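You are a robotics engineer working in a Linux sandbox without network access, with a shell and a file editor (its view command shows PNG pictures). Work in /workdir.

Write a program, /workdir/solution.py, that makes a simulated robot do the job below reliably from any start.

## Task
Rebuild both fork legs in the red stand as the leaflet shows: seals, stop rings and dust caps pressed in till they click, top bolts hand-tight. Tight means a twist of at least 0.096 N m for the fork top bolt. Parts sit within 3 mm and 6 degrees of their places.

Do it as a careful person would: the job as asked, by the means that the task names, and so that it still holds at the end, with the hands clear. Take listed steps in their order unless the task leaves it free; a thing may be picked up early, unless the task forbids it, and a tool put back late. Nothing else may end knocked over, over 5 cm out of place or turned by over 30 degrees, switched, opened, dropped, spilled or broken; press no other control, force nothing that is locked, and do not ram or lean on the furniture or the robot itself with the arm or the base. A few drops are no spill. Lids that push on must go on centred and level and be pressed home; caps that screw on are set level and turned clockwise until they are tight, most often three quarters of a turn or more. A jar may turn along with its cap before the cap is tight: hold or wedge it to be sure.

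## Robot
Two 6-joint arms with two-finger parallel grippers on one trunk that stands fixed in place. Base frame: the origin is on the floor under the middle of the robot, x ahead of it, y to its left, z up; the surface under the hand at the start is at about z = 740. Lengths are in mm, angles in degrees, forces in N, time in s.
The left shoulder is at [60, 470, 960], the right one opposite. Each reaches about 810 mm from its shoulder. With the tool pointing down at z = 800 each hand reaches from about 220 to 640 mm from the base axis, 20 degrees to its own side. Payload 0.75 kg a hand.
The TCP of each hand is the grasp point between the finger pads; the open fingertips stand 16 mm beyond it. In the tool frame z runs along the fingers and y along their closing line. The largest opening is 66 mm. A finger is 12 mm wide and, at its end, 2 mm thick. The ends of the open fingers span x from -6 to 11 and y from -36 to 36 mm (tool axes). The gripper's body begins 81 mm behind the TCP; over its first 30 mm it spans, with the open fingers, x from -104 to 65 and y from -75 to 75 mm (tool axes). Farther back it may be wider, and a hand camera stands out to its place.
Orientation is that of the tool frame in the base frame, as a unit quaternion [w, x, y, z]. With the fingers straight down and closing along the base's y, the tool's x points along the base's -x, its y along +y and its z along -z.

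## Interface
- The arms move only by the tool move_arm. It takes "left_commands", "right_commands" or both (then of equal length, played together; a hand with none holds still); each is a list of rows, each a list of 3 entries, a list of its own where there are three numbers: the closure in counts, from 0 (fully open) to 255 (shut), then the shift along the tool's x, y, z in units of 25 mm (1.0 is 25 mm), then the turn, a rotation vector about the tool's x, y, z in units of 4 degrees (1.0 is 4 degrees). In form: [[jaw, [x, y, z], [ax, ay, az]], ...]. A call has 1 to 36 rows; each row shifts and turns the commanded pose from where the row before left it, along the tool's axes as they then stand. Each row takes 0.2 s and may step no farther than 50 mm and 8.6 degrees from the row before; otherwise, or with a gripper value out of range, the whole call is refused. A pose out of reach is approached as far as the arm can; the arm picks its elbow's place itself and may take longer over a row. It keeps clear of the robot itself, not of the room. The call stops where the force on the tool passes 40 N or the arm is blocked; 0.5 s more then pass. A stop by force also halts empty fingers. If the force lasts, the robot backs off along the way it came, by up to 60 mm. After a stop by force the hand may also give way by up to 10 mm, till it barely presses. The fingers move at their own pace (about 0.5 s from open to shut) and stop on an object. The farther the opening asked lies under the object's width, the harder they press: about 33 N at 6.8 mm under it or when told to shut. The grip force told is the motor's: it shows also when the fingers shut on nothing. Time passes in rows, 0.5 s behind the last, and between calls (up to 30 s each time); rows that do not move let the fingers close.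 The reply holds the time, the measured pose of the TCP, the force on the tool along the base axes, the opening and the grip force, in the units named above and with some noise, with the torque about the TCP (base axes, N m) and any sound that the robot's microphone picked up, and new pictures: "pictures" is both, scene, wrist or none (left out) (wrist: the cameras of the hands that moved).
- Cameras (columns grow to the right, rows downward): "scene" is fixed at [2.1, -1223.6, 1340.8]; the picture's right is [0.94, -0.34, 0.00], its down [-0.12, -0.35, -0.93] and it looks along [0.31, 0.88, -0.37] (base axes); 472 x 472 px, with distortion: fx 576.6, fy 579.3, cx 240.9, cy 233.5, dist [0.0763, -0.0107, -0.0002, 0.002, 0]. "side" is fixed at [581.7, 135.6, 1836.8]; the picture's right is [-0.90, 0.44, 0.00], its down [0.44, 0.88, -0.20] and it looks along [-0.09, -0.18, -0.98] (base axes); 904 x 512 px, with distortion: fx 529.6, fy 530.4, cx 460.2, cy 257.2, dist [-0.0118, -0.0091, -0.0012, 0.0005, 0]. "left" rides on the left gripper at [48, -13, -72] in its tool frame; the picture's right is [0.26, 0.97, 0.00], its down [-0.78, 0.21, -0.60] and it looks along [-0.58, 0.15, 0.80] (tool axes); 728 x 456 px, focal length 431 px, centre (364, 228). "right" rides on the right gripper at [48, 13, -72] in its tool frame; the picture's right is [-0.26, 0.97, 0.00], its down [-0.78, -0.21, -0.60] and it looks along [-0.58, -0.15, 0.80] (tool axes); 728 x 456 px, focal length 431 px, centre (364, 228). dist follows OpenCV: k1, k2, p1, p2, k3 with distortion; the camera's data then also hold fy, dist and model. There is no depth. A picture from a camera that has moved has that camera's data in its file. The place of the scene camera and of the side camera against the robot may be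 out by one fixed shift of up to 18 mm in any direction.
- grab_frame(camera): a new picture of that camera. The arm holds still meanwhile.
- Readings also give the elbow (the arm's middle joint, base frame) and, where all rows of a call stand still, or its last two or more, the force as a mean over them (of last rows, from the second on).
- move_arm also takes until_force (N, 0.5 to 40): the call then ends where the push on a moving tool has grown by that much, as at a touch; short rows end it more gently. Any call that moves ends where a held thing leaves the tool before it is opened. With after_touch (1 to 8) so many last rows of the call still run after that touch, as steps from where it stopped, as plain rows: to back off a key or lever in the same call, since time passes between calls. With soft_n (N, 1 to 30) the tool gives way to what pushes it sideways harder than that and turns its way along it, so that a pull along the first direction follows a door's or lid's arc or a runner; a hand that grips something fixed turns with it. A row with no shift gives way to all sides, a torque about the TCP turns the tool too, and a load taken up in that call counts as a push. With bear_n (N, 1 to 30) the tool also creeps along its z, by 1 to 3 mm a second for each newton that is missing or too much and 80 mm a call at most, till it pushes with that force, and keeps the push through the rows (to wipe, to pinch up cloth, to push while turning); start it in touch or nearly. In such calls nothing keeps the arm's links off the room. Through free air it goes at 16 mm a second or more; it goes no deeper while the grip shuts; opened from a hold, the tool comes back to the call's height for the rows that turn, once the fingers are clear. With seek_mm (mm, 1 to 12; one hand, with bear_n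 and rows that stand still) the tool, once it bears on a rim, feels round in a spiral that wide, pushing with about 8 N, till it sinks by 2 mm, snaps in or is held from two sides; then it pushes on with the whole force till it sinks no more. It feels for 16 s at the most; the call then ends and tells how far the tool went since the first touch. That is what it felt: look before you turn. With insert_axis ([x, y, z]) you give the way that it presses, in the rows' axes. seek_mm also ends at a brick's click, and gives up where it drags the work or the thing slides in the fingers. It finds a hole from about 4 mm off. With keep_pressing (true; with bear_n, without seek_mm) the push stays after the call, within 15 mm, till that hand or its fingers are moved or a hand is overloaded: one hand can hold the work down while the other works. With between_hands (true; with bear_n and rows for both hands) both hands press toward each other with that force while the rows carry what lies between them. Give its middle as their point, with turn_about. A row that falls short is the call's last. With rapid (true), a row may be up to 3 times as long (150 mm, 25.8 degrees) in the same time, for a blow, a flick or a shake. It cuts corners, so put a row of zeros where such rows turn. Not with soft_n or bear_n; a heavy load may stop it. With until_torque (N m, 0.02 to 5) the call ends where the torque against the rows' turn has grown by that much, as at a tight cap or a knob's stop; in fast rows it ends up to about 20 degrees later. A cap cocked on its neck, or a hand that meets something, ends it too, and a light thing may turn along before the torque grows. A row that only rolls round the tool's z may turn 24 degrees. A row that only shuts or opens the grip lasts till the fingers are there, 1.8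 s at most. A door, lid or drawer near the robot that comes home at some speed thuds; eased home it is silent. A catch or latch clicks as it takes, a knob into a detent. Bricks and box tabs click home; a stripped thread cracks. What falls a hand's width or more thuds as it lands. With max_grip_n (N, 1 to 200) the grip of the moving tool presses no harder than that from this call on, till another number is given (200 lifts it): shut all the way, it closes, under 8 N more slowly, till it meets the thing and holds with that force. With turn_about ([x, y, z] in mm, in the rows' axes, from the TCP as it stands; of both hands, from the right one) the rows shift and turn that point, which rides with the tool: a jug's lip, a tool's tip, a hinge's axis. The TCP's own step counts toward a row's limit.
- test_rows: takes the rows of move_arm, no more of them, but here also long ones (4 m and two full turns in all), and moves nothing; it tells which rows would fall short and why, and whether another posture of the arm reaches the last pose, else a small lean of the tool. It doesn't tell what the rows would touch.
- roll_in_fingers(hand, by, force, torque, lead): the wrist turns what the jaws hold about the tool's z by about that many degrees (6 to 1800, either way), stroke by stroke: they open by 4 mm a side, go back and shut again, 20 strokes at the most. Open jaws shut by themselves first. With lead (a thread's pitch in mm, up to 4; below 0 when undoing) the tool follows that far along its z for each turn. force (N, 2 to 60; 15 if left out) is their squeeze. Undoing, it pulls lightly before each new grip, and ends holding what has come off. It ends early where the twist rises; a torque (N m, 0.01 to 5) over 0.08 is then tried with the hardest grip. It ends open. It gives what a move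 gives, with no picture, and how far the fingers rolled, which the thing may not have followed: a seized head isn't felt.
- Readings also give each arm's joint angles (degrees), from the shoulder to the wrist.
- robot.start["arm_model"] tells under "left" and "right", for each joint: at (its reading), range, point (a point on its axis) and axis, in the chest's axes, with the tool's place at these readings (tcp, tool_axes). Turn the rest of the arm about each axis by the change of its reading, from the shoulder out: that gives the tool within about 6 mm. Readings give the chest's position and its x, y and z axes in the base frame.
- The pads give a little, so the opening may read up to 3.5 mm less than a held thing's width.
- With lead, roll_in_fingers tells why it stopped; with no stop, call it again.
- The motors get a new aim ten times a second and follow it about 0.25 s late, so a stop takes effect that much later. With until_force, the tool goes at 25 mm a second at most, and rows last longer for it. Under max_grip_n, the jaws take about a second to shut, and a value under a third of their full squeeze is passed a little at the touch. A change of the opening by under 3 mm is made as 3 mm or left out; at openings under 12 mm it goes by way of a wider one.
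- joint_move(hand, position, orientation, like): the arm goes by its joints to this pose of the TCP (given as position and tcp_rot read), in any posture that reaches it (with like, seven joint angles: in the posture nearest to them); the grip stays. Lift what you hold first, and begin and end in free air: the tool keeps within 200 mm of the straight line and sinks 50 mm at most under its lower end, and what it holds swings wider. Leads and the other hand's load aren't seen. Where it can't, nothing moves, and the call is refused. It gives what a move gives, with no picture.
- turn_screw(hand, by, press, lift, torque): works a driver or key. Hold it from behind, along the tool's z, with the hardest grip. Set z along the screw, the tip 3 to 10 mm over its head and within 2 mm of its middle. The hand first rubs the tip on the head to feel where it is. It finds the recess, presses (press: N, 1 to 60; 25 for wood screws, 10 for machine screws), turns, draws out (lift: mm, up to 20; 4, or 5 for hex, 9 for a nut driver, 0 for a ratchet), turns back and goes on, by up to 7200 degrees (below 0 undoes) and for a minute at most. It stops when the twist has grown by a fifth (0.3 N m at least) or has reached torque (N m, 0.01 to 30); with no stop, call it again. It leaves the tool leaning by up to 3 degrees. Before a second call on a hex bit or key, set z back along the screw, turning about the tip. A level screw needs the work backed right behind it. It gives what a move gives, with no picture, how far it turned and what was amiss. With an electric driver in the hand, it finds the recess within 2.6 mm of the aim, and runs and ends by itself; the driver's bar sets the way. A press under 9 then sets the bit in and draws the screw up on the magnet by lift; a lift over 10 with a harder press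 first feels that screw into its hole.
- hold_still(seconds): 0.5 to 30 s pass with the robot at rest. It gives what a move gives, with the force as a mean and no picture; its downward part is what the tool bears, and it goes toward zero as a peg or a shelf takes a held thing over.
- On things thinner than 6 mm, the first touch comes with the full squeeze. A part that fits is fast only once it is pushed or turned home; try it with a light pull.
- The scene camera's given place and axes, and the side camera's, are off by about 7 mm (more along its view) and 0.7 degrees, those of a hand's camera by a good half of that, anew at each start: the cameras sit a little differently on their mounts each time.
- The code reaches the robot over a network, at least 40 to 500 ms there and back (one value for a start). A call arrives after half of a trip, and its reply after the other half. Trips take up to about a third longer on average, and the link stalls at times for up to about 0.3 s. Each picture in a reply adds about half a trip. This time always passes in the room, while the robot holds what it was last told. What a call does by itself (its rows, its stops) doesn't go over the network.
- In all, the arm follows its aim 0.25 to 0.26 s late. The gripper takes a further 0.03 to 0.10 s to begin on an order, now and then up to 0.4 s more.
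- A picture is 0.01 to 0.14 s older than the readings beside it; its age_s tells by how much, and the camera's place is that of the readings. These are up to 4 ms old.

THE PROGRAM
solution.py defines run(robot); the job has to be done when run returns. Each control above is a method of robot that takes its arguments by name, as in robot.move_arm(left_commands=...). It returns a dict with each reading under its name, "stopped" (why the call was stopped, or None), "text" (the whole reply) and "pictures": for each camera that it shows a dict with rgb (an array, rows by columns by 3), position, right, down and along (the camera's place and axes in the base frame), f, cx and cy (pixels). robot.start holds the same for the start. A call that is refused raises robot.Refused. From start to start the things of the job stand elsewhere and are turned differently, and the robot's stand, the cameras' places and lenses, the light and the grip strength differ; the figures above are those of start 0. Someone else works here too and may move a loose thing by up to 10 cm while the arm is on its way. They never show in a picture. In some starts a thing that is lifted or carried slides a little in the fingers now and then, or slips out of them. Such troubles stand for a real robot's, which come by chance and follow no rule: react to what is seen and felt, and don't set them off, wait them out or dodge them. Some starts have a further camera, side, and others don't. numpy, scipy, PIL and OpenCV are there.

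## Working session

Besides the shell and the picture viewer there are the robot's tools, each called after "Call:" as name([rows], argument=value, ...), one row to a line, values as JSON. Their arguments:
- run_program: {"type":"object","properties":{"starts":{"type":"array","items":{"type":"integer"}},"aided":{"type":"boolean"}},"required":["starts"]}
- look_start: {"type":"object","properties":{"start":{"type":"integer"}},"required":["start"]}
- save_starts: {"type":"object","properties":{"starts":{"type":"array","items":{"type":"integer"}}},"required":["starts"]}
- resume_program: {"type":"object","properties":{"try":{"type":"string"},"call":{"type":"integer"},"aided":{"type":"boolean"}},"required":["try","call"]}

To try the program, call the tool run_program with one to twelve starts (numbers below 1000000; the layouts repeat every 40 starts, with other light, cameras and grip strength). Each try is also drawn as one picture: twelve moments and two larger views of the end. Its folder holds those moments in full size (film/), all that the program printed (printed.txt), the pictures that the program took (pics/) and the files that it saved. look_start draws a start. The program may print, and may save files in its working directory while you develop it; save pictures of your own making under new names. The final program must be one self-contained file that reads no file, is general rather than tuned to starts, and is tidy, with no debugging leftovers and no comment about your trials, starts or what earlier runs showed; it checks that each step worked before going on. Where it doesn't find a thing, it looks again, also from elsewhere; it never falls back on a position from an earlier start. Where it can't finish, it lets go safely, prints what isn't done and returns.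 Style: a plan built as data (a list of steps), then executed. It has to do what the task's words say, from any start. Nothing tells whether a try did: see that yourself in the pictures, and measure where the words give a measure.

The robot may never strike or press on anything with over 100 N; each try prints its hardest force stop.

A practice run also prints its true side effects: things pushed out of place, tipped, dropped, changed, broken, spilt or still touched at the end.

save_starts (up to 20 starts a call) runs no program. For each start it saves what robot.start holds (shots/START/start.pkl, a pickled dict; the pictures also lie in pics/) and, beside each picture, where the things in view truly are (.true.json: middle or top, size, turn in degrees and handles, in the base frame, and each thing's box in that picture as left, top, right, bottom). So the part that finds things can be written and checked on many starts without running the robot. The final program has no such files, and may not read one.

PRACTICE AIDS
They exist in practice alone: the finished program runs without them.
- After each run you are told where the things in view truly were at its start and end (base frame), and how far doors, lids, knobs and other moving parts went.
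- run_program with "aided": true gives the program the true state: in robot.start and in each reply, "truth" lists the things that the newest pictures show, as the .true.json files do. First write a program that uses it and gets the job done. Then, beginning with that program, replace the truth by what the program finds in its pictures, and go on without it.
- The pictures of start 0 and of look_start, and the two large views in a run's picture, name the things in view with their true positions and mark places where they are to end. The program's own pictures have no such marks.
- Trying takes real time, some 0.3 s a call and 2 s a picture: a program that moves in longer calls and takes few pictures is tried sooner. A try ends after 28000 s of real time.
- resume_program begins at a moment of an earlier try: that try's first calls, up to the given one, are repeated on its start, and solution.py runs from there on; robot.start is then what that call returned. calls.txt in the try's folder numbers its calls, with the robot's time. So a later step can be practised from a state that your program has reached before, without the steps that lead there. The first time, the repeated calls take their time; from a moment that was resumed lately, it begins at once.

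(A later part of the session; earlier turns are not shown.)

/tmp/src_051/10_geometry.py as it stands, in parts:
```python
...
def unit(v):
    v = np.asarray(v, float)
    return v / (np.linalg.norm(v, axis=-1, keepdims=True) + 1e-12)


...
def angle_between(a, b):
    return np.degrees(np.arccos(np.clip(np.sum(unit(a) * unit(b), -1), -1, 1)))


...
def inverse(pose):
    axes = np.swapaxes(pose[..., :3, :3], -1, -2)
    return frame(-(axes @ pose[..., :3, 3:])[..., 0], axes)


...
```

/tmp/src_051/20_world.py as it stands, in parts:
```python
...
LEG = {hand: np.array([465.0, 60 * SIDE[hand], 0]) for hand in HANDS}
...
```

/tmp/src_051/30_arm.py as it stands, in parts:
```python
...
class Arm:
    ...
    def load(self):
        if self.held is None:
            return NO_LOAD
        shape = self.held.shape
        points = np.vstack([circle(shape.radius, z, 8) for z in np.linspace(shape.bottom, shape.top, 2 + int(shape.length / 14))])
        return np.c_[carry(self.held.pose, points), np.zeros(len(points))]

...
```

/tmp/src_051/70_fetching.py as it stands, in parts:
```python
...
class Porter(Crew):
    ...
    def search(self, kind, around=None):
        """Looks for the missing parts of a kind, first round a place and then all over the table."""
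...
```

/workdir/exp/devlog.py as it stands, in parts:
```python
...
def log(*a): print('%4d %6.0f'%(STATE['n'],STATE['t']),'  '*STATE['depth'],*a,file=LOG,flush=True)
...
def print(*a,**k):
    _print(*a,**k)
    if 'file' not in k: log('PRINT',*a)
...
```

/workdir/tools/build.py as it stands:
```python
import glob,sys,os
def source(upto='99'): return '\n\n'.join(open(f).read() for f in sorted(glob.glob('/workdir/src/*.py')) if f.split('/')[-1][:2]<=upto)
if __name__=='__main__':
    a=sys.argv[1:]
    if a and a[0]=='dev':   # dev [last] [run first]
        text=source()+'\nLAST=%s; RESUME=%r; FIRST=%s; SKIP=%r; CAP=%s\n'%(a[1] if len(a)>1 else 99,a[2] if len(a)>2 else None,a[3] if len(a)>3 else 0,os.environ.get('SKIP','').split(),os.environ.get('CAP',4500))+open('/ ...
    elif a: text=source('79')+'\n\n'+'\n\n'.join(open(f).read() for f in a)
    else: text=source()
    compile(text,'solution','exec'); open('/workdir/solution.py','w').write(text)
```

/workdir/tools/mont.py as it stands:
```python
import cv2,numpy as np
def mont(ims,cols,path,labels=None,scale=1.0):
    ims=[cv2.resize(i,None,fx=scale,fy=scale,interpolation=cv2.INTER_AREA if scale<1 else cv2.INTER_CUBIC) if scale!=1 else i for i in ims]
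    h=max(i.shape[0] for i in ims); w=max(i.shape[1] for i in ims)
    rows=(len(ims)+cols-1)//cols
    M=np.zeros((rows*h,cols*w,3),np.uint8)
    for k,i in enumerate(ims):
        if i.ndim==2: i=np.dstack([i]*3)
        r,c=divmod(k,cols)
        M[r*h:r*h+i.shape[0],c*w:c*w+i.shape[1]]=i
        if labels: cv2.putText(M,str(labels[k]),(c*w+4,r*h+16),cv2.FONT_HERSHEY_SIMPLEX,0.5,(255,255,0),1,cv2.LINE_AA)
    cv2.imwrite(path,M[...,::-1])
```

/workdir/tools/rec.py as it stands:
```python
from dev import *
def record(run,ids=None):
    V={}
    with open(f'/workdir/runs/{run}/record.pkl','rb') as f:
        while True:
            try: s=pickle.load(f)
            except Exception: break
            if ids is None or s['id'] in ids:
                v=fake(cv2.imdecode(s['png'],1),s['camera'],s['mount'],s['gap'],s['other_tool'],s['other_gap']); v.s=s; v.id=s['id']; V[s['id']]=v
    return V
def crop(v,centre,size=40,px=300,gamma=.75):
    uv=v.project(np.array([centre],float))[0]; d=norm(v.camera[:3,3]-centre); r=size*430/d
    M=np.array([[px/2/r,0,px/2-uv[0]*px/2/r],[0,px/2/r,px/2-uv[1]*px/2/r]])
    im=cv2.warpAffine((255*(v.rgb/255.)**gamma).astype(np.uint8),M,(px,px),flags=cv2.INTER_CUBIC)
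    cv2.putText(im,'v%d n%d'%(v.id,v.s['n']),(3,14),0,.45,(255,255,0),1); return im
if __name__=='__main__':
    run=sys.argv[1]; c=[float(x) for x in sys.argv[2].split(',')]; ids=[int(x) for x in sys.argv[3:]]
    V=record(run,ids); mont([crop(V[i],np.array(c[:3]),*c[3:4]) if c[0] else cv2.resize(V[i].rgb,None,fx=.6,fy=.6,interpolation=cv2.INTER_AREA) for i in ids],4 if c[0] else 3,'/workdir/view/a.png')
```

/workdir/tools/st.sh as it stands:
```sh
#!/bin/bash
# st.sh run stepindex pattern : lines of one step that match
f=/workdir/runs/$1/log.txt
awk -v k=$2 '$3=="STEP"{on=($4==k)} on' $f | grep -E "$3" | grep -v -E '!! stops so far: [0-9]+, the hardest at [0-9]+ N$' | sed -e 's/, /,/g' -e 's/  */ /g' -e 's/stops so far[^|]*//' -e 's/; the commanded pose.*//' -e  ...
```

```bash
cd /workdir; cat /tmp/dry/*.txt | cut -c1-260; for k in 40 43 44 50 59 69; do echo == $k; grep -E 'STEP|END' runs/051_start$k/log.txt | awk '{printf "%s:%s ", $4, $2} END {print $0}'; done
```

```text
0 [0 0] sim 2170 calls 765 pics 294 cpu 85 strokes l tilt 55 roll False 12..-102; strokes r tilt 55 roll False 102..-12
1 [   0 -100] sim 2260 calls 800 pics 294 cpu 79 strokes r tilt 55 roll False 78..-36; strokes l tilt 61 roll False -21..-81
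10 [150 -50] sim 2499 calls 853 pics 294 cpu 43 strokes r tilt 55 roll False 63..3; strokes l tilt 67 roll False -15..-63
11 [  50 -100] sim 2292 calls 810 pics 299 cpu 42 strokes r tilt 55 roll False 90..-24; relay seal; strokes l tilt 61 roll False -18..-78
12 [ 50 -50] sim 2207 calls 786 pics 294 cpu 43 strokes r tilt 55 roll False 96..-18; strokes l tilt 55 roll False -15..-75
13 [   0 -100] sim 2287 calls 804 pics 294 cpu 46 strokes r tilt 55 roll False 78..-36; strokes l tilt 61 roll False -21..-81
14 [   0 -100] sim 2241 calls 797 pics 294 cpu 48 strokes r tilt 55 roll False 78..-36; strokes l tilt 61 roll False -21..-81
15 [0 0] sim 2191 calls 773 pics 294 cpu 51 strokes l tilt 55 roll False 12..-102; strokes r tilt 55 roll False 102..-12
16 [ 50 -50] sim 2173 calls 782 pics 294 cpu 47 strokes r tilt 55 roll False 96..-18; strokes l tilt 55 roll False -15..-75
17 [  0 -50] sim 2158 calls 790 pics 294 cpu 52 strokes r tilt 55 roll False 96..-18; strokes l tilt 55 roll False -18..-78
18 [0 0] sim 2220 calls 776 pics 294 cpu 60 strokes l tilt 55 roll False 12..-102; strokes r tilt 55 roll False 102..-12
19 [ 0 50] sim 2175 calls 784 pics 294 cpu 45 strokes l tilt 55 roll False 12..-102; strokes r tilt 55 roll False 78..18
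2 [0 0] sim 2161 calls 768 pics 294 cpu 148 strokes l tilt 55 roll False 12..-102; strokes r tilt 55 roll False 102..-12
20 [   0 -100] sim 2303 calls 804 pics 294 cpu 52 strokes r tilt 55 roll False 78..-36; strokes l tilt 61 roll False -21..-81
21 [  50 -100] sim 2227 calls 791 pics 294 cpu 49 strokes r tilt 55 roll False 90..-24; strokes l tilt 61 roll False -18..-78
22 [150 -50] sim 2249 calls 773 pics 267 cpu 40 strokes r tilt 55 roll False 63..3; relay seal; l-seal: the hands find no way to take the seal; strokes l tilt 67 roll False -15..-63
23 [0 0] sim 2197 calls 774 pics 294 cpu 52 strokes l tilt 55 roll False 12..-102; strokes r tilt 55 roll False 102..-12
24 [50  0] sim 2219 calls 810 pics 294 cpu 59 strokes l tilt 55 roll False -12..-72; strokes r tilt 55 roll False 72..12
25 [0 0] sim 2218 calls 772 pics 294 cpu 57 strokes l tilt 55 roll False 12..-102; strokes r tilt 55 roll False 102..-12
26 [ 50 -50] sim 2190 calls 785 pics 294 cpu 66 strokes r tilt 55 roll False 96..-18; strokes l tilt 55 roll False -15..-75
27 [100   0] sim 2360 calls 820 pics 294 cpu 92 strokes l tilt 61 roll False -9..-69; strokes r tilt 61 roll False 69..9
28 [100 -50] sim 2328 calls 815 pics 294 cpu 56 strokes r tilt 55 roll False 66..6; strokes l tilt 61 roll False -12..-72
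29 [ 100 -100] sim 2383 calls 839 pics 294 cpu 42 strokes r tilt 55 roll False 54..-6; strokes l tilt 67 roll False -21..-69
3 [0 0] sim 1894 calls 677 pics 280 cpu 91 relay bolt; l-bolt: the hands find no way to take the bolt; strokes r tilt 55 roll False 102..-12
30 [100 -50] sim 2319 calls 820 pics 294 cpu 66 strokes r tilt 55 roll False 66..6; strokes l tilt 61 roll False -12..-72
31 [0 0] sim 2206 calls 777 pics 294 cpu 69 strokes l tilt 55 roll False 12..-102; strokes r tilt 55 roll False 102..-12
32 [0 0] sim 2157 calls 765 pics 294 cpu 56 strokes l tilt 55 roll False 12..-102; strokes r tilt 55 roll False 102..-12
33 [50 50] sim 2245 calls 794 pics 294 cpu 54 strokes l tilt 55 roll False 18..-96; strokes r tilt 55 roll False 75..15
34 [50 50] sim 2322 calls 812 pics 299 cpu 55 relay bolt; strokes l tilt 55 roll False 18..-96; strokes r tilt 55 roll False 75..15
35 [100   0] sim 2348 calls 819 pics 294 cpu 46 strokes l tilt 61 roll False -9..-69; strokes r tilt 61 roll False 69..9
36 [0 0] sim 2190 calls 772 pics 294 cpu 55 strokes l tilt 55 roll False 12..-102; strokes r tilt 55 roll False 102..-12
37 [   0 -100] sim 2248 calls 797 pics 294 cpu 47 strokes r tilt 55 roll False 78..-36; strokes l tilt 61 roll False -21..-81
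38 [  0 -50] sim 2152 calls 786 pics 294 cpu 54 strokes r tilt 55 roll False 96..-18; strokes l tilt 55 roll False -18..-78
39 [50 50] sim 2266 calls 793 pics 294 cpu 64 strokes l tilt 55 roll False 18..-96; strokes r tilt 55 roll False 75..15
4 [  50 -100] sim 2245 calls 794 pics 294 cpu 52 strokes r tilt 55 roll False 90..-24; strokes l tilt 61 roll False -18..-78
5 [50 50] sim 2305 calls 800 pics 294 cpu 51 strokes l tilt 55 roll False 18..-96; strokes r tilt 55 roll False 75..15
6 [100   0] sim 2352 calls 821 pics 294 cpu 51 strokes l tilt 61 roll False -9..-69; strokes r tilt 61 roll False 69..9
7 [  0 -50] sim 2163 calls 789 pics 294 cpu 59 strokes r tilt 55 roll False 96..-18; strokes l tilt 55 roll False -18..-78
8 [ 50 -50] sim 2227 calls 792 pics 294 cpu 49 strokes r tilt 55 roll False 96..-18; strokes l tilt 55 roll False -15..-75
9 [  0 -50] sim 2136 calls 781 pics 294 cpu 47 strokes r tilt 55 roll False 96..-18; strokes l tilt 55 roll False -18..-78
== 40
0:198 1:296 2:540 3:727 4:831 5:971 6:1082 7:1188 8:1260 9:1842 10:1915 11:2138 12:2342 13:2427 real:4592 1422   4592  END real 4031 cpu 358
== 43
0:211 1:309 2:544 3:724 4:807 5:969 6:1051 7:1130 8:1280 9:1584 10:1696 11:2277 12:2474 13:2562 14:3138 real:3284 1217   3284  END real 3075 cpu 414
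== 44
0:262 1:400 2:606 3:791 4:883 5:1106 6:1194 7:1287 8:1374 9:1894 10:1988 11:2158 12:2361 13:2461 14:3206 15:3292 16:3377 17:3511 real:4769 1690   4769  END real 5928 cpu 303
== 50
0:343 1:464 2:760 3:984 4:1093 5:1546 6:1646 7:1772 8:1878 9:2826 10:2900 11:3208 12:3484 real:3650 1215   3650  END real 4161 cpu 208
== 59
0:267 1:344 2:648 3:820 4:920 5:1270 6:1351 7:1426 8:1934 9:2704 10:2776 11:3041 12:3239 13:3322 14:3461 15:3531 16:3618 17:3685 real:4264 1667   4264  END real 4955 cpu 444
== 69
0:271 1:348 2:1137 3:1316 4:1397 9:2093 10:2196 11:2674 12:2884 real:3002 1012   3002  END real 2699 cpu 290
```

View /workdir/runs/051_start44/film.png

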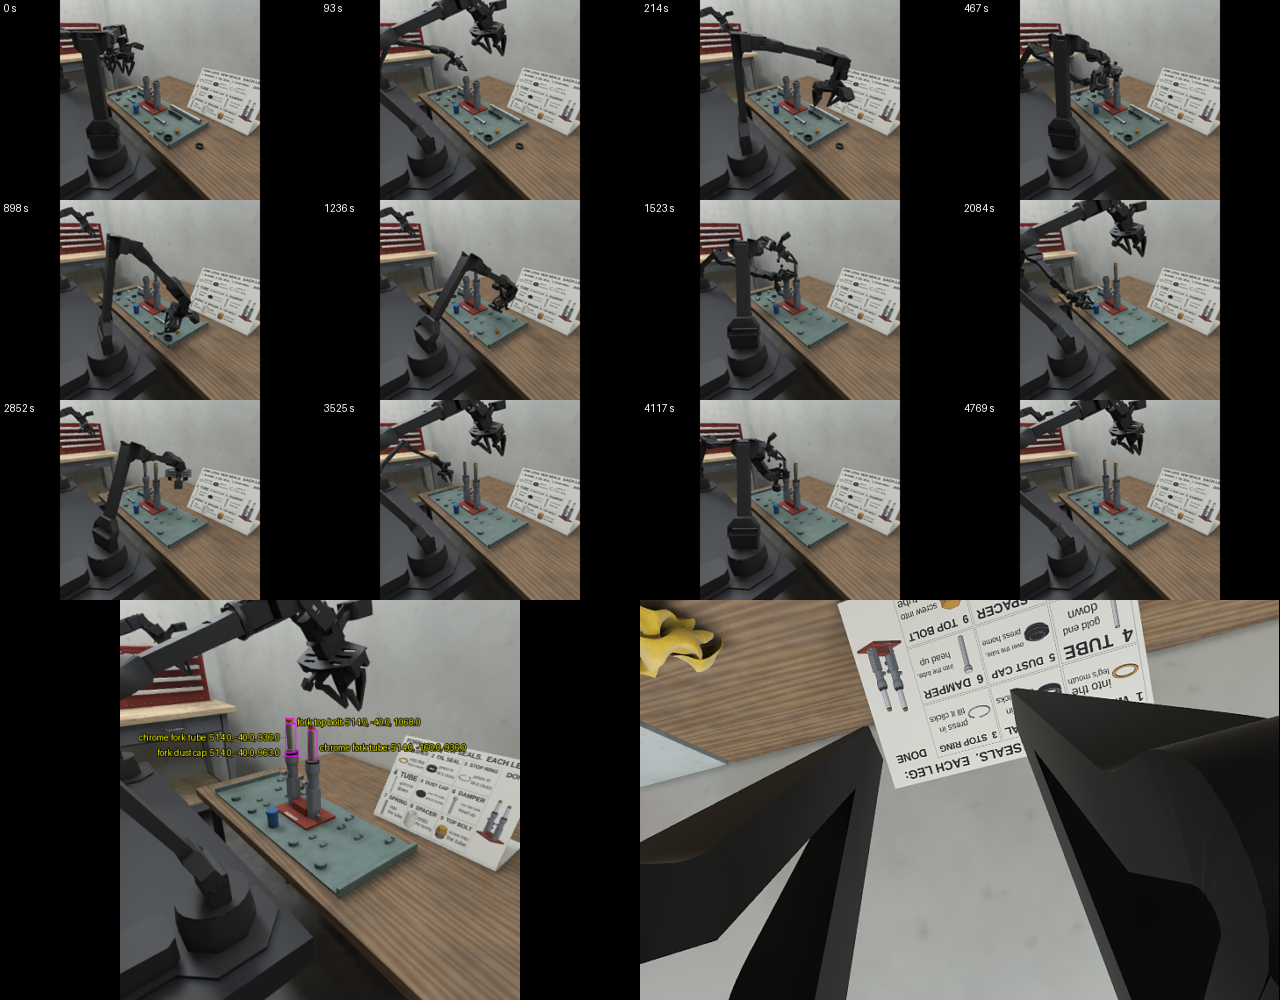

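```bash
cd /workdir; echo 40; W=200 tools/st.sh 051_start40 13 'PRINT|!!|inspect|refit|enter|lead_in|set_gap|search|spot|trace|find_cap|> take' | head -70
```

```text
40
849  > take right cap@[305.6,-438.8,748.8]^[-0,0.4]
853  refit (v295) cap -> (cap@[305.7,-438.6,748]^[-0.2,-0.7] 0.82) TRUE far
855  refit (v296) cap -> (cap@[305.6,-438.8,748]^[-0.1,-0.8] 0.80) TRUE far
858  set_gap right 46.50 gap 46.9 force 0
859  set_gap right 41.50 gap 42 force 3.3
861  > lead_in right
869  > enter (right left) 0.00
872  < enter -> True
872  < lead_in -> True
873  set_gap right 56 gap 56 force 0.1
874  > trace right
874  > inspect right cap@[465,-60.2,1075.1]^[-0.2,-0]
876  refit (v306 v307) cap -> (cap@[466.8,-63.4,1071.8]^[5.7,-12.3,55.7] 0.52) TRUE far
876  refit (v306 v307) cap -> (cap@[465.6,-61.5,1072.4]^[5.9,-12.6,55.6] 0.53) TRUE far
876  refit (v306 v307) cap -> (cap@[464.9,-60.2,1072.2]^[-0.6,0.6] 0.46) TRUE far
876  > find_cap right (v306 v307)
878  refit (v306 v307 v308) cap -> (cap@[465.9,-60.9,1064.3]^[0.4,0.4] 0.40) TRUE far
878  < find_cap -> False
878  < inspect -> False
878  > search cap [465,-60.2,1075.1]
881  spot cap 1 []
883  spot cap 2 []
887  spot cap 1 []
890  spot cap 2 []
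894  spot cap 1 []
897  spot cap 2 []
899  spot cap 3 []
902  spot cap 4 []
905  spot cap 5 []
907  spot cap 6 []
910  spot cap 1 []
913  spot cap 2 []
916  spot cap 3 []
920  spot cap 4 []
922  spot cap 5 []
925  spot cap 1 []
927  spot cap 2 []
929  spot cap 3 []
931  spot cap 4 []
933  spot cap 5 []
936  spot cap 6 []
938  spot cap 7 []
940  spot cap 8 []
943  spot cap 1 []
945  spot cap 2 []
947  spot cap 3 []
949  spot cap 4 []
951  spot cap 5 []
953  spot cap 6 []
955  spot cap 7 []
957  spot cap 8 []
959  spot cap 9 []
961  spot cap 10 []
961  PRINT right leg,dust cap over the tube and pressed home: the cap has not gone into its place
961  > search cap
964  spot cap 1 []
966  spot cap 2 []
968  spot cap 3 []
970  spot cap 4 []
975  spot cap 5 []
978  spot cap 6 []
980  spot cap 7 []
982  spot cap 8 []
984  spot cap 9 []
987  spot cap 1 []
989  spot cap 2 []
991  spot cap 3 []
993  spot cap 4 []
995  spot cap 5 []
997  spot cap 6 []
```

```bash
cd /workdir; for k in 40 43 44 50 59 69; do for s in 4 13; do echo == $k step $s; W=150 tools/st.sh 051_start$k $s 'PRINT|!!|> inspect|< enter|< centre|set_gap|< find_cap' | grep -v 'set_gap.*\(46\|29.50\|56\)' | awk '{printf "%s; ", $0} END {print ""}' | sed -e 's/set_gap \(left\|right\)//g' -e 's/ -> /:/g' | cut -c1-1500; done; done
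```

```text
== 40 step 4
292  !! stopped in row 3 (left hand): the held thing left the tool; 293   41.50 gap 42.3 force 2.7; 306  < centre:True; 308  < enter:True; 310  > inspect left cap@[464.8,60.9,1073.7]^[0.5,1.4]; 314  < find_cap:True; 324  !! heard: snap; 330  < find_cap:True; 
== 40 step 13
859   41.50 gap 42 force 3.3; 869  < centre:True; 872  < enter:True; 874  > inspect right cap@[465,-60.2,1075.1]^[-0.2,-0]; 878  < find_cap:False; 961  PRINT right leg,dust cap over the tube and pressed home: the cap has not gone into its place; 1005  PRINT right leg,dust cap over the tube and pressed home: no cap is to be seen; 1050  PRINT right leg,dust cap over the tube and pressed home: no cap is to be seen; 1097  PRINT right leg,dust cap over the tube and pressed home: no cap is to be seen; 1249  PRINT right leg,dust cap over the tube and pressed home: no cap is to be seen; 1290  PRINT right leg,dust cap over the tube and pressed home: no cap is to be seen; 1329  PRINT right leg,dust cap over the tube and pressed home: no cap is to be seen; 1375  PRINT right leg,dust cap over the tube and pressed home: no cap is to be seen; 1421  PRINT right leg,dust cap over the tube and pressed home: no cap is to be seen; 1422  PRINT not done: right leg,dust cap over the tube and pressed home; 1422  PRINT not done: right leg,damper into the tube,head up; 1422  PRINT not done: right leg,spring into the tube; 1422  PRINT not done: right leg,spacer onto the spring; 1422  PRINT not done: right leg,top bolt hand-tight; 
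== 43 step 4
282  PRINT left leg,dust cap over the tube and pressed home: the cap is not where it was; 295  !! stopped in row 3 (left hand): the held thing left the tool; 296   41.50 gap 42 force 3.2; 315  < centre:True; 319  < enter:True; 321  > inspect left cap@[465.4,60.1,1076.6]^[0.6,-0.4]; 325  < find_cap:True; 337  !! heard: snap; 343  < find_cap:True; 
== 43 step 13
917   41.50 gap 41.8 force 3.3; 953  < centre:True; 957  < enter:True; 959  > inspect right cap@[465.6,-59.8,1078]^[-0.4,-0]; 961  PRINT right leg,dust cap over the tube and pressed home: the cap has not gone into its place; 972   41.50 gap 44.4 force 13.3; 1007  < centre:True; 1011  < enter:True; 1013  > inspect right cap@[465.3,-60.2,1075.4]^[-0.3,0.2]; 1015  PRINT right leg,dust cap over the tube and pressed home: the cap has not gone into its place; 1029   41.50 gap 44 force 12.9; 1042  < centre:True; 1046  < enter:False; 1053  < centre:True; 1057  < enter:True; 1059  > inspect right cap@[464.4,-60.2,1076]^[1.2,0.5]; 1061  PRINT right leg,dust cap over the tube and pressed home: the cap has not gone into its place; 1070   41.50 gap 44 force 13.2; 1083  < centre:True; 1085  < enter:False; 1101  < centre:True; 1105  < enter:False; 1127  < centre:True; 1131  < enter:True; 1133  > inspect right cap@[465.7,-59.7,1075.5]^[0.5,-0.3]; 1137  < find_cap:True; 1148  !! heard: snap; 1154  < find_cap:True; 
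== 44 step 4
331   41.50 gap 42 force 2.9; 345  < centre:True; 347  < enter:True; 349  > inspect right cap@[465.3,-59.7,1074.3]^[1.1,0.3]; 351  PRINT right leg,dust cap over the tube and pressed home: the cap has not gone into its place; 361   41.50 gap 44 force 13.2; 374  < centre:True; 376  < enter:True; 378  > inspect right cap@[464.9,-59.5,1074.9]^[0.5,0.6]; 382  < find_cap:True; 393  !! heard: snap; 399  < find_cap:True; 
== 44 step 13
883  PRINT left leg,dust cap over the tube and pressed home: the cap is not where it was; 902   41.50 gap 42.5 force 6; 915  PRINT left leg,dust cap over the tube and pressed home: the cap sits in the hand so that it cannot be put in; 920  PRINT left leg,dust cap over the tube and pressed home: the cap is not where it was; 921   66.00 gap 65.5 force 0.1; 932  !! stopped in row 3 (left hand): the held thing left the tool; 933   41.50 gap 42 force 3.1; 944  < centre:True; 948  < enter:True; 950  > inspect left cap@[464.2,60.3,1078.8]^[-1.7,0.5]; 953  PRINT left leg,dust cap over the tube and pressed home: the cap has not gone into its place; 1037   41.50 gap 44 force 13.6; 1052  < centre:True; 1055  < enter:True; 1057  > inspect left cap@[465,60.4,1073.9]^[0.3,-1.1]; 1059  PRINT left leg,dust cap over the tube and pressed home: the cap has not gone into its place; 1071   41.50 gap 44 force 13.7; 1096  < centre:True; 1098  < enter:True; 1100  > inspect left cap@[465.4,60.5,1074.1]^[0.1,-0.9]; 1104  < find_cap:True; 1115  !! heard: snap; 1121  < find_cap:True; 
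== 50 step 4
324   41.50 gap 41.6 force 4.1; 325  !! stopped in row 6 (right hand): the held thing left the tool; 326  PRINT right leg,dust cap over the tube and pressed home: the right arm was stopped in row 6 (right hand): the held thing left the tool; 347  < centre:True; 350  < enter:True; 352  > inspect right cap@[465,-59.9,1074]^[0.7,-0.3]; 358  PRINT right leg,dust cap over the tube and pressed home: the cap has not gone into its place; 368   41.50 gap 43.9 force 12; 377  < centre:True; 380  < enter:False; 394  < centre:True; 398  < enter:True; 400  > inspect right cap@[465.2,-60.3,1076.2]^[0.5,0.3]; 402  PRINT right leg,dust cap over the tube and pressed home: the cap has not gone into its place; 410   41.50 gap 43.9 force 12.4; 428  < centre:True; 431  < enter:True; 432  !! heard: thud; 433  > inspect right cap@[465.3,-59.8,1072.9]^[0.4,0.7]; 441  < find_cap:True; 452  !! heard: snap; 458  < find_cap:True; 
== 50 step 13

== 59 step 4
354  !! stopped in row 3 (left hand): the held thing left the tool; 355   41.50 gap 40.8 force 4.8; 384  < centre:True; 388  < enter:True; 390  > inspect left cap@[463.9,60.1,1075.9]^[-0.9,-1.2]; 392  PRINT left leg,dust cap over the tube and pressed home: the cap has not gone into its place; 410   41.50 gap 43.9 force 15.6; 422  < centre:True; 426  < enter:False; 436  < centre:True; 440  < enter:True; 442  > inspect left cap@[465.7,60.3,1075]^[0.2,-0.8]; 444  PRINT left leg,dust cap over the tube and pressed home: the cap has not gone into its place; 458   41.50 gap 43.7 force 14.8; 485  < centre:True; 488  < enter:True; 490  > inspect left cap@[464.7,59.7,1074.7]^[0.7,-0.4]; 494  < find_cap:True; 506  !! heard: snap; 512  < find_cap:True; 
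== 59 step 13
1263  !! stopped in row 3 (right hand): the held thing left the tool; 1264   41.50 gap 42.2 force 3.1; 1283  < centre:True; 1285  < enter:True; 1287  > inspect right cap@[464.5,-59.9,1075.2]^[0.7,1.5]; 1292  < find_cap:True; 1305  !! heard: snap; 1311  < find_cap:True; 
== 69 step 4
495   41.50 gap 41.8 force 2.9; 515  < centre:True; 519  < enter:True; 521  > inspect right cap@[464.9,-59.9,1078.5]^[0.5,-0.4]; 525  < find_cap:True; 539  !! heard: thud; 539  PRINT right leg,dust cap over the tube and pressed home: the dust cap does not click; 539  > inspect right cap@[465,-60,1066]^[0,0]; 543  < find_cap:False; 567  PRINT right leg,dust cap over the tube and pressed home: the hands find no way to take the cap; 567  PRINT right leg,dust cap over the tube and pressed home: the hands find no way to take the cap; 567  PRINT right leg,dust cap over the tube and pressed home: the hands find no way to take the cap; 675  PRINT right leg,dust cap over the tube and pressed home: the hands find no way to take the cap; 675  PRINT right leg,dust cap over the tube and pressed home: the hands find no way to take the cap; 675  PRINT right leg,dust cap over the tube and pressed home: the hands find no way to take the cap; 675  PRINT right leg,dust cap over the tube and pressed home: the hands find no way to take the cap; 675  PRINT right leg,dust cap over the tube and pressed home: the hands find no way to take the cap; 
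== 69 step 13
```

```bash
cd /workdir; W=220 tools/st.sh 051_start44 4 '.' | grep -v ' fit ' | sed -n 12,60p; cd tools; python3 - <<'EOF'
from rec import *
V=record('051_start40',[304,305,306,307]); ims=[crop(V[i],np.array([465,-60,1070.]),36,320) for i in sorted(V)]
mont(ims,4,'/workdir/view/a.png')
EOF
```

```text
331  set_gap right 41.50 gap 42 force 2.9
332  glide right miss [2.5,-1.3,2.7] gap 42/3.3 F [4,-2,-2] held [331,-335.2,805.3]^[-1.3,0.1]
333  find_in_hand right -> True held [330.3,-336.3,805.2]^[-1.2,-0.2] tip [330.5,-336.3,796.7] TRUE far
333  < take -> True
333  > lead_in right
333  > bring_over right
334  travel right gap 42/2.8 F [6,2,1] held [466.7,-61.2,1098.4]^[-0.3,0.2] miss [-0.1,0.1,0.4,-0.1,-0.5,-0.5]
335  travel left gap 66/0.1 F [2,-2,-1] miss [-0.5,1,-0.3,0.4,-0,-0.5]
335  < bring_over -> (right left)
335  > gauge (right left)
336  find_in_hand right -> True held [466,-61.5,1098.2]^[-0.1,0.2] tip [466,-61.5,1089.7] TRUE far
336  < gauge -> True held [466,-61.5,1098.2]^[-0.1,0.2] tip [466,-61.5,1089.7] TRUE far
337  glide right miss [0.5,-1.1,-1.4] gap 42/3 F [-3,0,-4] held [465.5,-61.1,1080.1]^[0.1,0.4]
337  > gauge (right left)
338  find_in_hand right -> True held [465.2,-61.2,1080]^[0.4,0.3] tip [465.1,-61.2,1071.5] TRUE far
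338  < gauge -> True held [465.3,-61.2,1080.3]^[0.4,0.4] tip [465.2,-61.2,1071.8] TRUE far
338  > centre (right left) [0,0,0]
344  settle right -> False 6 calls,miss [-0,-0.4,-0.1] above 7.2
344  > gauge (right left)
345  find_in_hand right -> True held [463.7,-60.1,1081.5]^[0.5,-0] tip [463.7,-60.1,1073] TRUE far
345  < gauge -> True held [463.8,-60.1,1081.8]^[0.5,0.1] tip [463.7,-60.1,1073.3] TRUE far
345  < centre -> True
345  > enter (right left) 0.00
346  dip 6.97 point [465.1,-59.7,1066.2] gap 42/3 F [2,0,1] held [465.3,-59.6,1074.7]^[1.1,0.4]
346  > gauge (right left)
347  find_in_hand right -> True held [465.2,-59.6,1074.3]^[0.9,-0.1] tip [465.1,-59.6,1065.8] TRUE far
347  < gauge -> True held [465.3,-59.7,1074.3]^[1.1,0.3] tip [465.1,-59.7,1065.8] TRUE far
347  < enter -> True
347  < lead_in -> True
348  set_gap right 56 gap 56 force 0
349  > trace right
349  > inspect right cap@[465.3,-59.7,1074.3]^[1.1,0.3]
350  travel right gap 66/0.2 F [12,2,3] miss [-0,0.4,-0.4,0.1,0,0.1]
351  refit (v132 v133) cap -> (cap@[466.8,-62,1069.7]^[12.4,-3.8,55.8] 0.75) TRUE far
351  refit (v132 v133) cap -> (cap@[466.8,-62,1069.7]^[12.4,-4,55.8] 0.75) TRUE far
351  refit (v132 v133) cap -> (cap@[466.8,-62,1069.7]^[12.4,-3.8,55.8] 0.75) TRUE far
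351  < inspect -> True
351  PRINT right leg,dust cap over the tube and pressed home: the cap has not gone into its place
351  > recover
351  > take right cap@[466.8,-62,1069.7]^[12.4,-4,55.8]
352  travel left gap 66/0.1 F [0,1,0] miss [1,-0.9,0.5,-1.4,-0.4,1]
352  plan_pick right cap@[466.8,-62,1069.7]^[12.4,-4,55.8] -> cost 0 gap 61 tilt 50 roll 180
354  travel right gap 61/0 F [4,2,2] miss [0.3,-0.3,-0.2,-0.4,-0.1,0.3]
355  refit (v134) cap -> (cap@[467.1,-61.3,1069.4]^[11.9,-4.5,55.9] 0.75) TRUE far
356  glide right miss [0.8,-1.3,1] gap 61/0 F [1,-1,0]
357  refit (v135) cap -> (cap@[467,-61,1069.8]^[11.8,-4.5,55.9] 0.72) TRUE far
358  glide right miss [-0.6,-0.5,-0.1] gap 61/0.1 F [5,3,2]
359  settle right -> True 1 calls,miss [0.4,0.6,-0.4] above 0.4
360  set_gap right 46.50 gap 47 force 0
```

View /workdir/view/a.png

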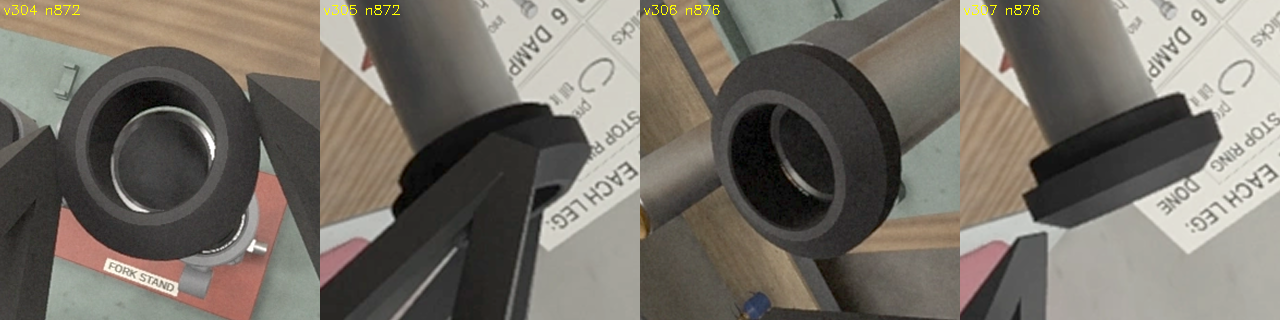

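```bash
cd /workdir/tools; cat > capstat.py <<'EOF'
from dev import *
import re,glob
for run in sys.argv[1:]:
    L=open(f'/workdir/runs/{run}/log.txt').read().split('\n')
    R={}
    with open(f'/workdir/runs/{run}/record.pkl','rb') as f:
        while True:
            try: s=pickle.load(f)
            except Exception: break
            s.pop('png'); R[s['id']]=s
    for i,l in enumerate(L):
        m=re.search(r'> inspect (\w+) cap@(\[.*?\])\^(\[.*?\])',l)
        if not m: continue
        n=int(l.split()[0]); hand=m[1]; p=np.array(eval(m[2]))
        v=[s for s in R.values() if s['n']<n and s['hand']==hand and s['held']][-1]
        tool=v['camera']@inverse(v['mount']); f=unit(tool[:3,2]*[1,1,0]); c=np.cross(Z,f)
        fits=[]
        for k in L[i+1:i+40]:
            if 'find_cap' in k or '< inspect' in k: break
            mm=re.search(r'refit .* \(cap@(\[.*?\])\^(\[.*?\]) ([\d.]+)\)',k)
            if mm: fits.append((float(mm[3]),np.array(eval(mm[1])),np.array(eval(mm[2]))))
        s,q,a=max(fits,key=lambda t:t[0]); d=p-LEG[hand]; e=q-LEG[hand]
        print(run[-7:],hand[0],'tilt %.0f roll %d'%(angle_between(tool[:3,2],-Z),180*(tool[2,0]>0)),'rel fwd %.1f side %.1f z %.1f'%(d@f,d@c,p[2]),'lean %.1f %.1f'%(np.array(eval(m[3]))@f,np.array(eval(m[3]))@c),'->',('PERCH s %.2f fwd %.1f side %.1f z %.1f lean %.0f %.0f'%(s,e@f,e@c,q[2],a@f,a@c)) if s>.45 else 'ok %.2f'%s)
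EOF
OMP_NUM_THREADS=1 timeout 300 python3 capstat.py 051_start{40,43,44,50,59,69} 044_start{4,12,19,28,29,6}; W=200 ./st.sh 051_start44 4 '.' | grep -v ' fit ' | sed -n 61,66p
```

```text
start40 l tilt 50 roll 180 rel fwd -0.9 side 0.0 z 1073.7 lean -1.2 0.8 -> ok 0.42
start40 r tilt 45 roll 180 rel fwd -0.1 side -0.2 z 1075.1 lean -0.2 0.1 -> PERCH s 0.53 fwd -0.2 side -1.6 z 1072.4 lean -1 -14
start43 l tilt 46 roll 180 rel fwd 0.3 side 0.3 z 1076.6 lean 0.7 -0.0 -> PERCH s 0.49 fwd 0.9 side 0.1 z 1078.0 lean -20 -21
start43 r tilt 47 roll 180 rel fwd 0.6 side -0.1 z 1078.0 lean -0.4 0.2 -> PERCH s 0.71 fwd 0.8 side -3.0 z 1071.6 lean 7 -15
start43 r tilt 50 roll 180 rel fwd -0.1 side -0.4 z 1075.4 lean 0.1 0.4 -> PERCH s 0.72 fwd -2.2 side -2.2 z 1071.8 lean -1 -13
start43 r tilt 53 roll 180 rel fwd -0.6 side -0.0 z 1076.0 lean 1.3 0.2 -> PERCH s 0.79 fwd -1.3 side 0.1 z 1071.2 lean -11 -4
start43 r tilt 49 roll 180 rel fwd 0.8 side 0.1 z 1075.5 lean 0.4 -0.4 -> ok 0.28
start44 r tilt 45 roll 180 rel fwd 0.4 side -0.2 z 1074.3 lean 0.7 -0.9 -> PERCH s 0.75 fwd -1.2 side -2.4 z 1069.7 lean 1 -13
start44 r tilt 50 roll 180 rel fwd -0.0 side 0.5 z 1074.9 lean 0.6 0.5 -> ok 0.29
start44 l tilt 58 roll 0 rel fwd -0.7 side -0.4 z 1078.8 lean -1.5 -1.0 -> PERCH s 0.76 fwd -2.4 side 0.1 z 1070.6 lean -15 4
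start44 l tilt 61 roll 180 rel fwd -0.2 side 0.3 z 1073.9 lean 0.9 -0.7 -> PERCH s 0.78 fwd -0.7 side 0.7 z 1067.6 lean -0 8
start44 l tilt 61 roll 180 rel fwd -0.2 side 0.6 z 1074.1 lean 0.8 -0.4 -> ok 0.31
start50 r tilt 44 roll 180 rel fwd 0.1 side 0.1 z 1074.0 lean 0.3 -0.7 -> PERCH s 0.76 fwd 1.3 side -0.7 z 1068.3 lean 1 -11
start50 r tilt 61 roll 180 rel fwd -0.1 side -0.4 z 1076.2 lean 0.6 -0.2 -> PERCH s 0.78 fwd -0.1 side -1.1 z 1068.6 lean -12 -8
start50 r tilt 57 roll 180 rel fwd 0.4 side -0.0 z 1072.9 lean 0.8 0.3 -> ok 0.28
start59 l tilt 45 roll 180 rel fwd -0.3 side -1.1 z 1075.9 lean 1.0 -1.1 -> PERCH s 0.67 fwd -0.3 side -2.1 z 1070.1 lean -6 -15
start59 l tilt 51 roll 180 rel fwd -0.3 side 0.7 z 1075.0 lean 0.8 0.2 -> PERCH s 0.66 fwd -0.0 side 1.8 z 1070.0 lean -6 14
start59 l tilt 50 roll 180 rel fwd 0.3 side -0.3 z 1074.7 lean 0.4 0.7 -> ok 0.28
start59 r tilt 45 roll 180 rel fwd -0.2 side 0.5 z 1075.2 lean 1.6 0.2 -> ok 0.27
start69 r tilt 42 roll 180 rel fwd -0.0 side 0.1 z 1078.5 lean 0.1 -0.6 -> PERCH s 0.57 fwd -0.4 side 2.0 z 1069.9 lean -15 -21
start69 r tilt 42 roll 180 rel fwd 0.0 side 0.0 z 1066.0 lean 0.0 0.0 -> ok 0.40
_start4 r tilt 45 roll 180 rel fwd 0.0 side 0.0 z 1074.1 lean 0.2 1.2 -> ok 0.21
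361  set_gap right 41.50 gap 44 force 13.2
362  glide right miss [0.5,0,-3.7] gap 44/14.1 F [6,4,4] held [467.5,-61.2,1111.4]^[11.9,-4.3,55.9]
363  find_in_hand right -> True held [467.1,-61,1111.1]^[12.6,-4.3,55.7] tip [465.2,-60.4,1102.8] TRUE far
363  < take -> True
363  > lead_in right
363  > bring_over rightTraceback (most recent call last):
  File "/workdir/tools/capstat.py", line 22, in <module>
    s,q,a=max(fits,key=lambda t:t[0]); d=p-LEG[hand]; e=q-LEG[hand]
          ~~~^^^^^^^^^^^^^^^^^^^^^^^^
ValueError: max() iterable argument is empty
```

```bash
cd /workdir; for r in runs/04[1-4]_* runs/039*; do echo -n "$r "; grep -h 'END real' $r/log.txt 2>/dev/null || echo; done; echo; W=230 tools/st.sh 051_start50 12 '.' | grep -v ' fit ' | head -50
```

```text
runs/041_start0  661   1723  END real 1971 cpu 123
runs/041_start22  458   1084  END real 1406 cpu 107
runs/042_start0 1730   5488  END real 7302 cpu 445
runs/042_start1 1325   3669  END real 4596 cpu 342
runs/042_start12 
runs/042_start15 1760   5989  END real 6722 cpu 707
runs/042_start19 1366   3510  END real 3819 cpu 337
runs/042_start25 1296   3579  END real 4790 cpu 308
runs/042_start5  785   2284  END real 2410 cpu 209
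runs/042_start7 1667   4528  END real 6270 cpu 351
runs/043_start1 
runs/044_start12  776   2002  END real 1617 cpu 162
runs/044_start19  742   2001  END real 1533 cpu 168
runs/044_start28  677   2001  END real 1545 cpu 159
runs/044_start29  715   2001  END real 1515 cpu 158
runs/044_start4  792   2003  END real 1672 cpu 169
runs/044_start6  643   2002  END real 1544 cpu 169
runs/039_start0 
runs/039_start10 
runs/039_start3 

1163  STEP 12 left tube
1163  > take left tube@[564,225.5,768]^[0,57.3,0]
1163  plan_pick left tube@[564,225.5,768]^[0,57.3,0] -> cost 16.6 gap 35 tilt 78 roll 180
1164  travel left gap 34.6/0.1 F [-9,4,-2] miss [0.2,-0,-0,-1,0,0.3]
1165  refit (v358) tube -> (tube@[563.7,227.7,768.3]^[0,57.3,0.1] 0.80) TRUE [563,225,768] tilt 90
1166  glide left miss [-0.9,-1.9,0.1] gap 34.6/0 F [-16,6,-1]
1167  refit (v359) tube -> (tube@[563.9,226.9,768]^[-0,57.3,0.1] 0.72) TRUE [563,225,768] tilt 90
1168  glide left miss [0,-0.5,-0.9] gap 34.6/0.1 F [-12,5,-1]
1173  settle left -> True 5 calls,miss [0.3,0.6,-0.3] above 0.3
1174  set_gap left 0.00 gap 25.5 force 31.2
1175  glide left miss [-7.1,4.2,-37] gap 25.5/31 F [18,-8,-15] held [557.6,231.3,775.3]^[-1.2,57.3,0.8]
1176  find_in_hand left -> True held [559,231.1,773.7]^[-2.3,57.2,3.2] tip [564.3,101.4,766.5] TRUE [558,230,773] tilt 87
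1176  < take -> True
1176  > lead_in left
1176  > bring_over left
1177  !! stopped in row 3 (left hand): the force on the tool passed its limit at 40 N (the readings are from after the stop)
1178  !! stopped in row 8 (left hand): the force on the tool passed its limit at 40 N (the readings are from after the stop)
1179  !! stopped in row 10 (left hand): the force on the tool passed its limit at 40 N (the readings are from after the stop)
1180  !! stopped in row 12 (left hand): the force on the tool passed its limit at 40 N (the readings are from after the stop)
1181  !! stopped in row 13 (left hand): the force on the tool passed its limit at 40 N (the readings are from after the stop)
1182  !! stopped in row 6 (left hand): the force on the tool passed its limit at 40 N (the readings are from after the stop)
1183  !! stopped in row 12 (left hand): the force on the tool passed its limit at 40 N (the readings are from after the stop)
1184  !! stopped in row 20 (left hand): the force on the tool passed its limit at 40 N (the readings are from after the stop)
1184  PRINT left leg,tube in,gold end down: the left arm does not get on
1184  > recover
1184  > lead_in left
1184  > bring_over left
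1185  !! stopped in row 10 (left hand): the force on the tool passed its limit at 40 N (the readings are from after the stop)
1186  !! stopped in row 6 (left hand): the force on the tool passed its limit at 40 N (the readings are from after the stop)
1187  !! stopped in row 20 (left hand): the force on the tool passed its limit at 40 N (the readings are from after the stop)
1188  !! stopped in row 5 (left hand): the force on the tool passed its limit at 40 N (the readings are from after the stop)
1189  !! stopped in row 7 (left hand): the force on the tool passed its limit at 40 N (the readings are from after the stop)
1190  !! stopped in row 3 (left hand): the force on the tool passed its limit at 40 N (the readings are from after the stop)
1191  !! stopped in row 9 (left hand): the force on the tool passed its limit at 40 N (the readings are from after the stop)
1194  !! stopped in row 17 (left hand): the force on the tool passed its limit at 40 N (the readings are from after the stop)
1194  PRINT left leg,tube in,gold end down: the left arm does not get on
1194  > recover
1194  > lead_in left
1194  > bring_over left
1198  travel left gap 25.5/31.3 F [9,-10,1] held [464.7,60.1,1110.7]^[-0,-0.5] miss [-0.2,-0.1,1.4,2,-0.3,-1.9]
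1199  travel right gap 66/0 F [-9,-6,-2] miss [0.5,0.6,0.4,-0.4,-0.1,0.5]
1199  < bring_over -> (left right)
1199  > gauge (left right)
1200  find_in_hand left -> True held [473.4,56.2,1110.4]^[-9.1,3.2,56.5] tip [494.1,49,982.2] TRUE [473,57,1110] tilt 10
1200  < gauge -> True held [473.4,56.1,1110.4]^[-9.1,3.2,56.5] tip [494.1,48.9,982.2] TRUE [473,57,1110] tilt 10
1201  glide left miss [-0.8,-0.1,-3.2] gap 25.5/30.9 F [-1,-1,-3] held [464.3,60.3,1094.8]^[-0.1,-0.4]
1201  > gauge (left right)
1202  find_in_hand left -> True held [464.4,60.2,1094.6]^[-0,-0.4] tip [464.4,61.2,964.6] TRUE [464,61,1094] tilt 0
1202  < gauge -> True held [464.2,60.2,1094.6]^[-0,-0.4] tip [464.2,61.2,964.6] TRUE [464,61,1094] tilt 0
1202  > centre (left right) [0,0,0]
```

```bash
cd /workdir; awk '$3=="STEP"{on=($4==12)} on' runs/051_start69/log.txt | grep -v ' fit ' | cut -c1-250 | sed -n 8,32p; awk '$3=="STEP"{on=($4==12)} on' runs/051_start50/log.txt | grep -E 'travel|glide' | cut -c1-250 | head -8
```

```text
 986   2900     glide left -> None miss [-1.3, -0.5, -1.9] | q [-24, 62, 46, -8, 46, 73] gap 41.8/0.0 F [-8, 5, 0]
 988   2903     settle left -> True 2 calls, miss [0.1, 0.6, -0.4] above 0.4
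 989   2904     set_gap left 0.00 -> None gap 25.6 force 32.7
 990   2907     glide left -> None miss [-2.8, 2.3, -14.9] | q [-24, 59, 45, -7, 51, 73] gap 25.6/32.8 F [-13, 6, -6] held [559.8, 229.3, 798.0]^[0.3, 57.3, 0.9]
 991   2908     find_in_hand left -> True held [562.8, 230.0, 792.2]^[-2.5, 56.8, 7.2] tip [568.4, 101.2, 775.9] TRUE [563.0, 228.0, 792.0] tilt 83 yaw -67.0 bases [0.0, -0.0, 0.0] [0.0, 0.0, 0.0]
 991   2908  < take -> True 
 991   2908  > lead_in left
 991   2908    > bring_over left
 992   2911      !! stopped in row 6 (left hand): the force on the tool passed its limit at 40 N (the readings are from after the stop); the commanded pose is now the measured one
1000   2968       travel left -> None | q [-49, 45, 23, 16, 47, 165] gap 25.6/32.7 F [13, -16, 6] held [466.0, 57.9, 1113.7]^[-0.0, -0.6, 57.3] miss [-0.3, 1.7, -2.7, 0.8, 1.4, -0.2]
1002   2982       travel right -> None | q [43, 32, 107, -167, 50, -53] gap 66.0/0.0 F [0, 1, 0] miss [0.0, 0.8, -0.2, -0.3, -0.2, 0.1]
1002   2982    < bring_over -> (left right) 
1002   2982    > gauge (left right)
1003   2982       find_in_hand left -> True held [467.4, 56.9, 1110.4]^[-0.6, -0.4, 57.3] tip [468.7, 57.7, 980.4] TRUE [467.0, 58.0, 1110.0] tilt 1 yaw 167.0 bases [1.1, -0.4, 0.4] [0.8, -0.3, -2.0]
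1003   2982    < gauge -> True held [467.5, 56.8, 1110.4]^[-0.6, -0.4, 57.3] tip [468.8, 57.7, 980.4] TRUE [467.0, 58.0, 1110.0] tilt 1 yaw 167.0 bases [1.2, -0.5, 0.4] [1.0, -0.2, -2.1]
1004   2985    !! stopped in row 4 (left hand): the force on the tool passed its limit at 40 N (the readings are from after the stop); the commanded pose is now the measured one
1004   2985  PRINT left leg, tube in, gold end down: the left arm was stopped in row 4 (left hand): the force on the tool passed its limit at 40 N (the readings are from after the stop); the commanded pose is now the measured one
1004   2985  > recover 
1004   2985  PRINT left leg, tube in, gold end down: the left arm cannot go straight to its goal
1004   2985  > recover 
1004   2985  PRINT left leg, tube in, gold end down: the left arm cannot go straight to its goal
1004   2985  > recover 
1004   2985  PRINT left leg, tube in, gold end down: the left arm cannot go straight to its goal
1004   2985  > recover 
1004   2985  PRINT left leg, tube in, gold end down: the left arm cannot go straight to its goal
1164   3492     travel left -> None | q [-21, 47, 65, -1, 34, 75] gap 34.6/0.1 F [-9, 4, -2] miss [0.2, -0.0, -0.0, -1.0, 0.0, 0.3]
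1166   3496     glide left -> None miss [-0.9, -1.9, 0.1] | q [-22, 55, 56, 0, 35, 74] gap 34.6/0.0 F [-16, 6, -1]
1168   3500     glide left -> None miss [0.0, -0.5, -0.9] | q [-21, 64, 45, 0, 38, 74] gap 34.6/0.1 F [-12, 5, -1]
1175   3514     glide left -> None miss [-7.1, 4.2, -37.0] | q [-21, 63, 44, 1, 42, 73] gap 25.5/31.0 F [18, -8, -15] held [557.6, 231.3, 775.3]^[-1.2, 57.3, 0.8]
1198   3610       travel left -> None | q [-48, 37, 44, 46, 31, 136] gap 25.5/31.3 F [9, -10, 1] held [464.7, 60.1, 1110.7]^[-0.0, -0.5, 57.3] miss [-0.2, -0.1, 1.4, 2.0, -0.3, -1.9]
1199   3615       travel right -> None | q [32, 32, 86, 111, 31, -35] gap 66.0/0.0 F [-9, -6, -2] miss [0.5, 0.6, 0.4, -0.4, -0.1, 0.5]
1201   3620     glide left -> None miss [-0.8, -0.1, -3.2] | q [-47, 43, 29, 32, 46, 150] gap 25.5/30.9 F [-1, -1, -3] held [464.3, 60.3, 1094.8]^[-0.1, -0.4, 57.3]
```

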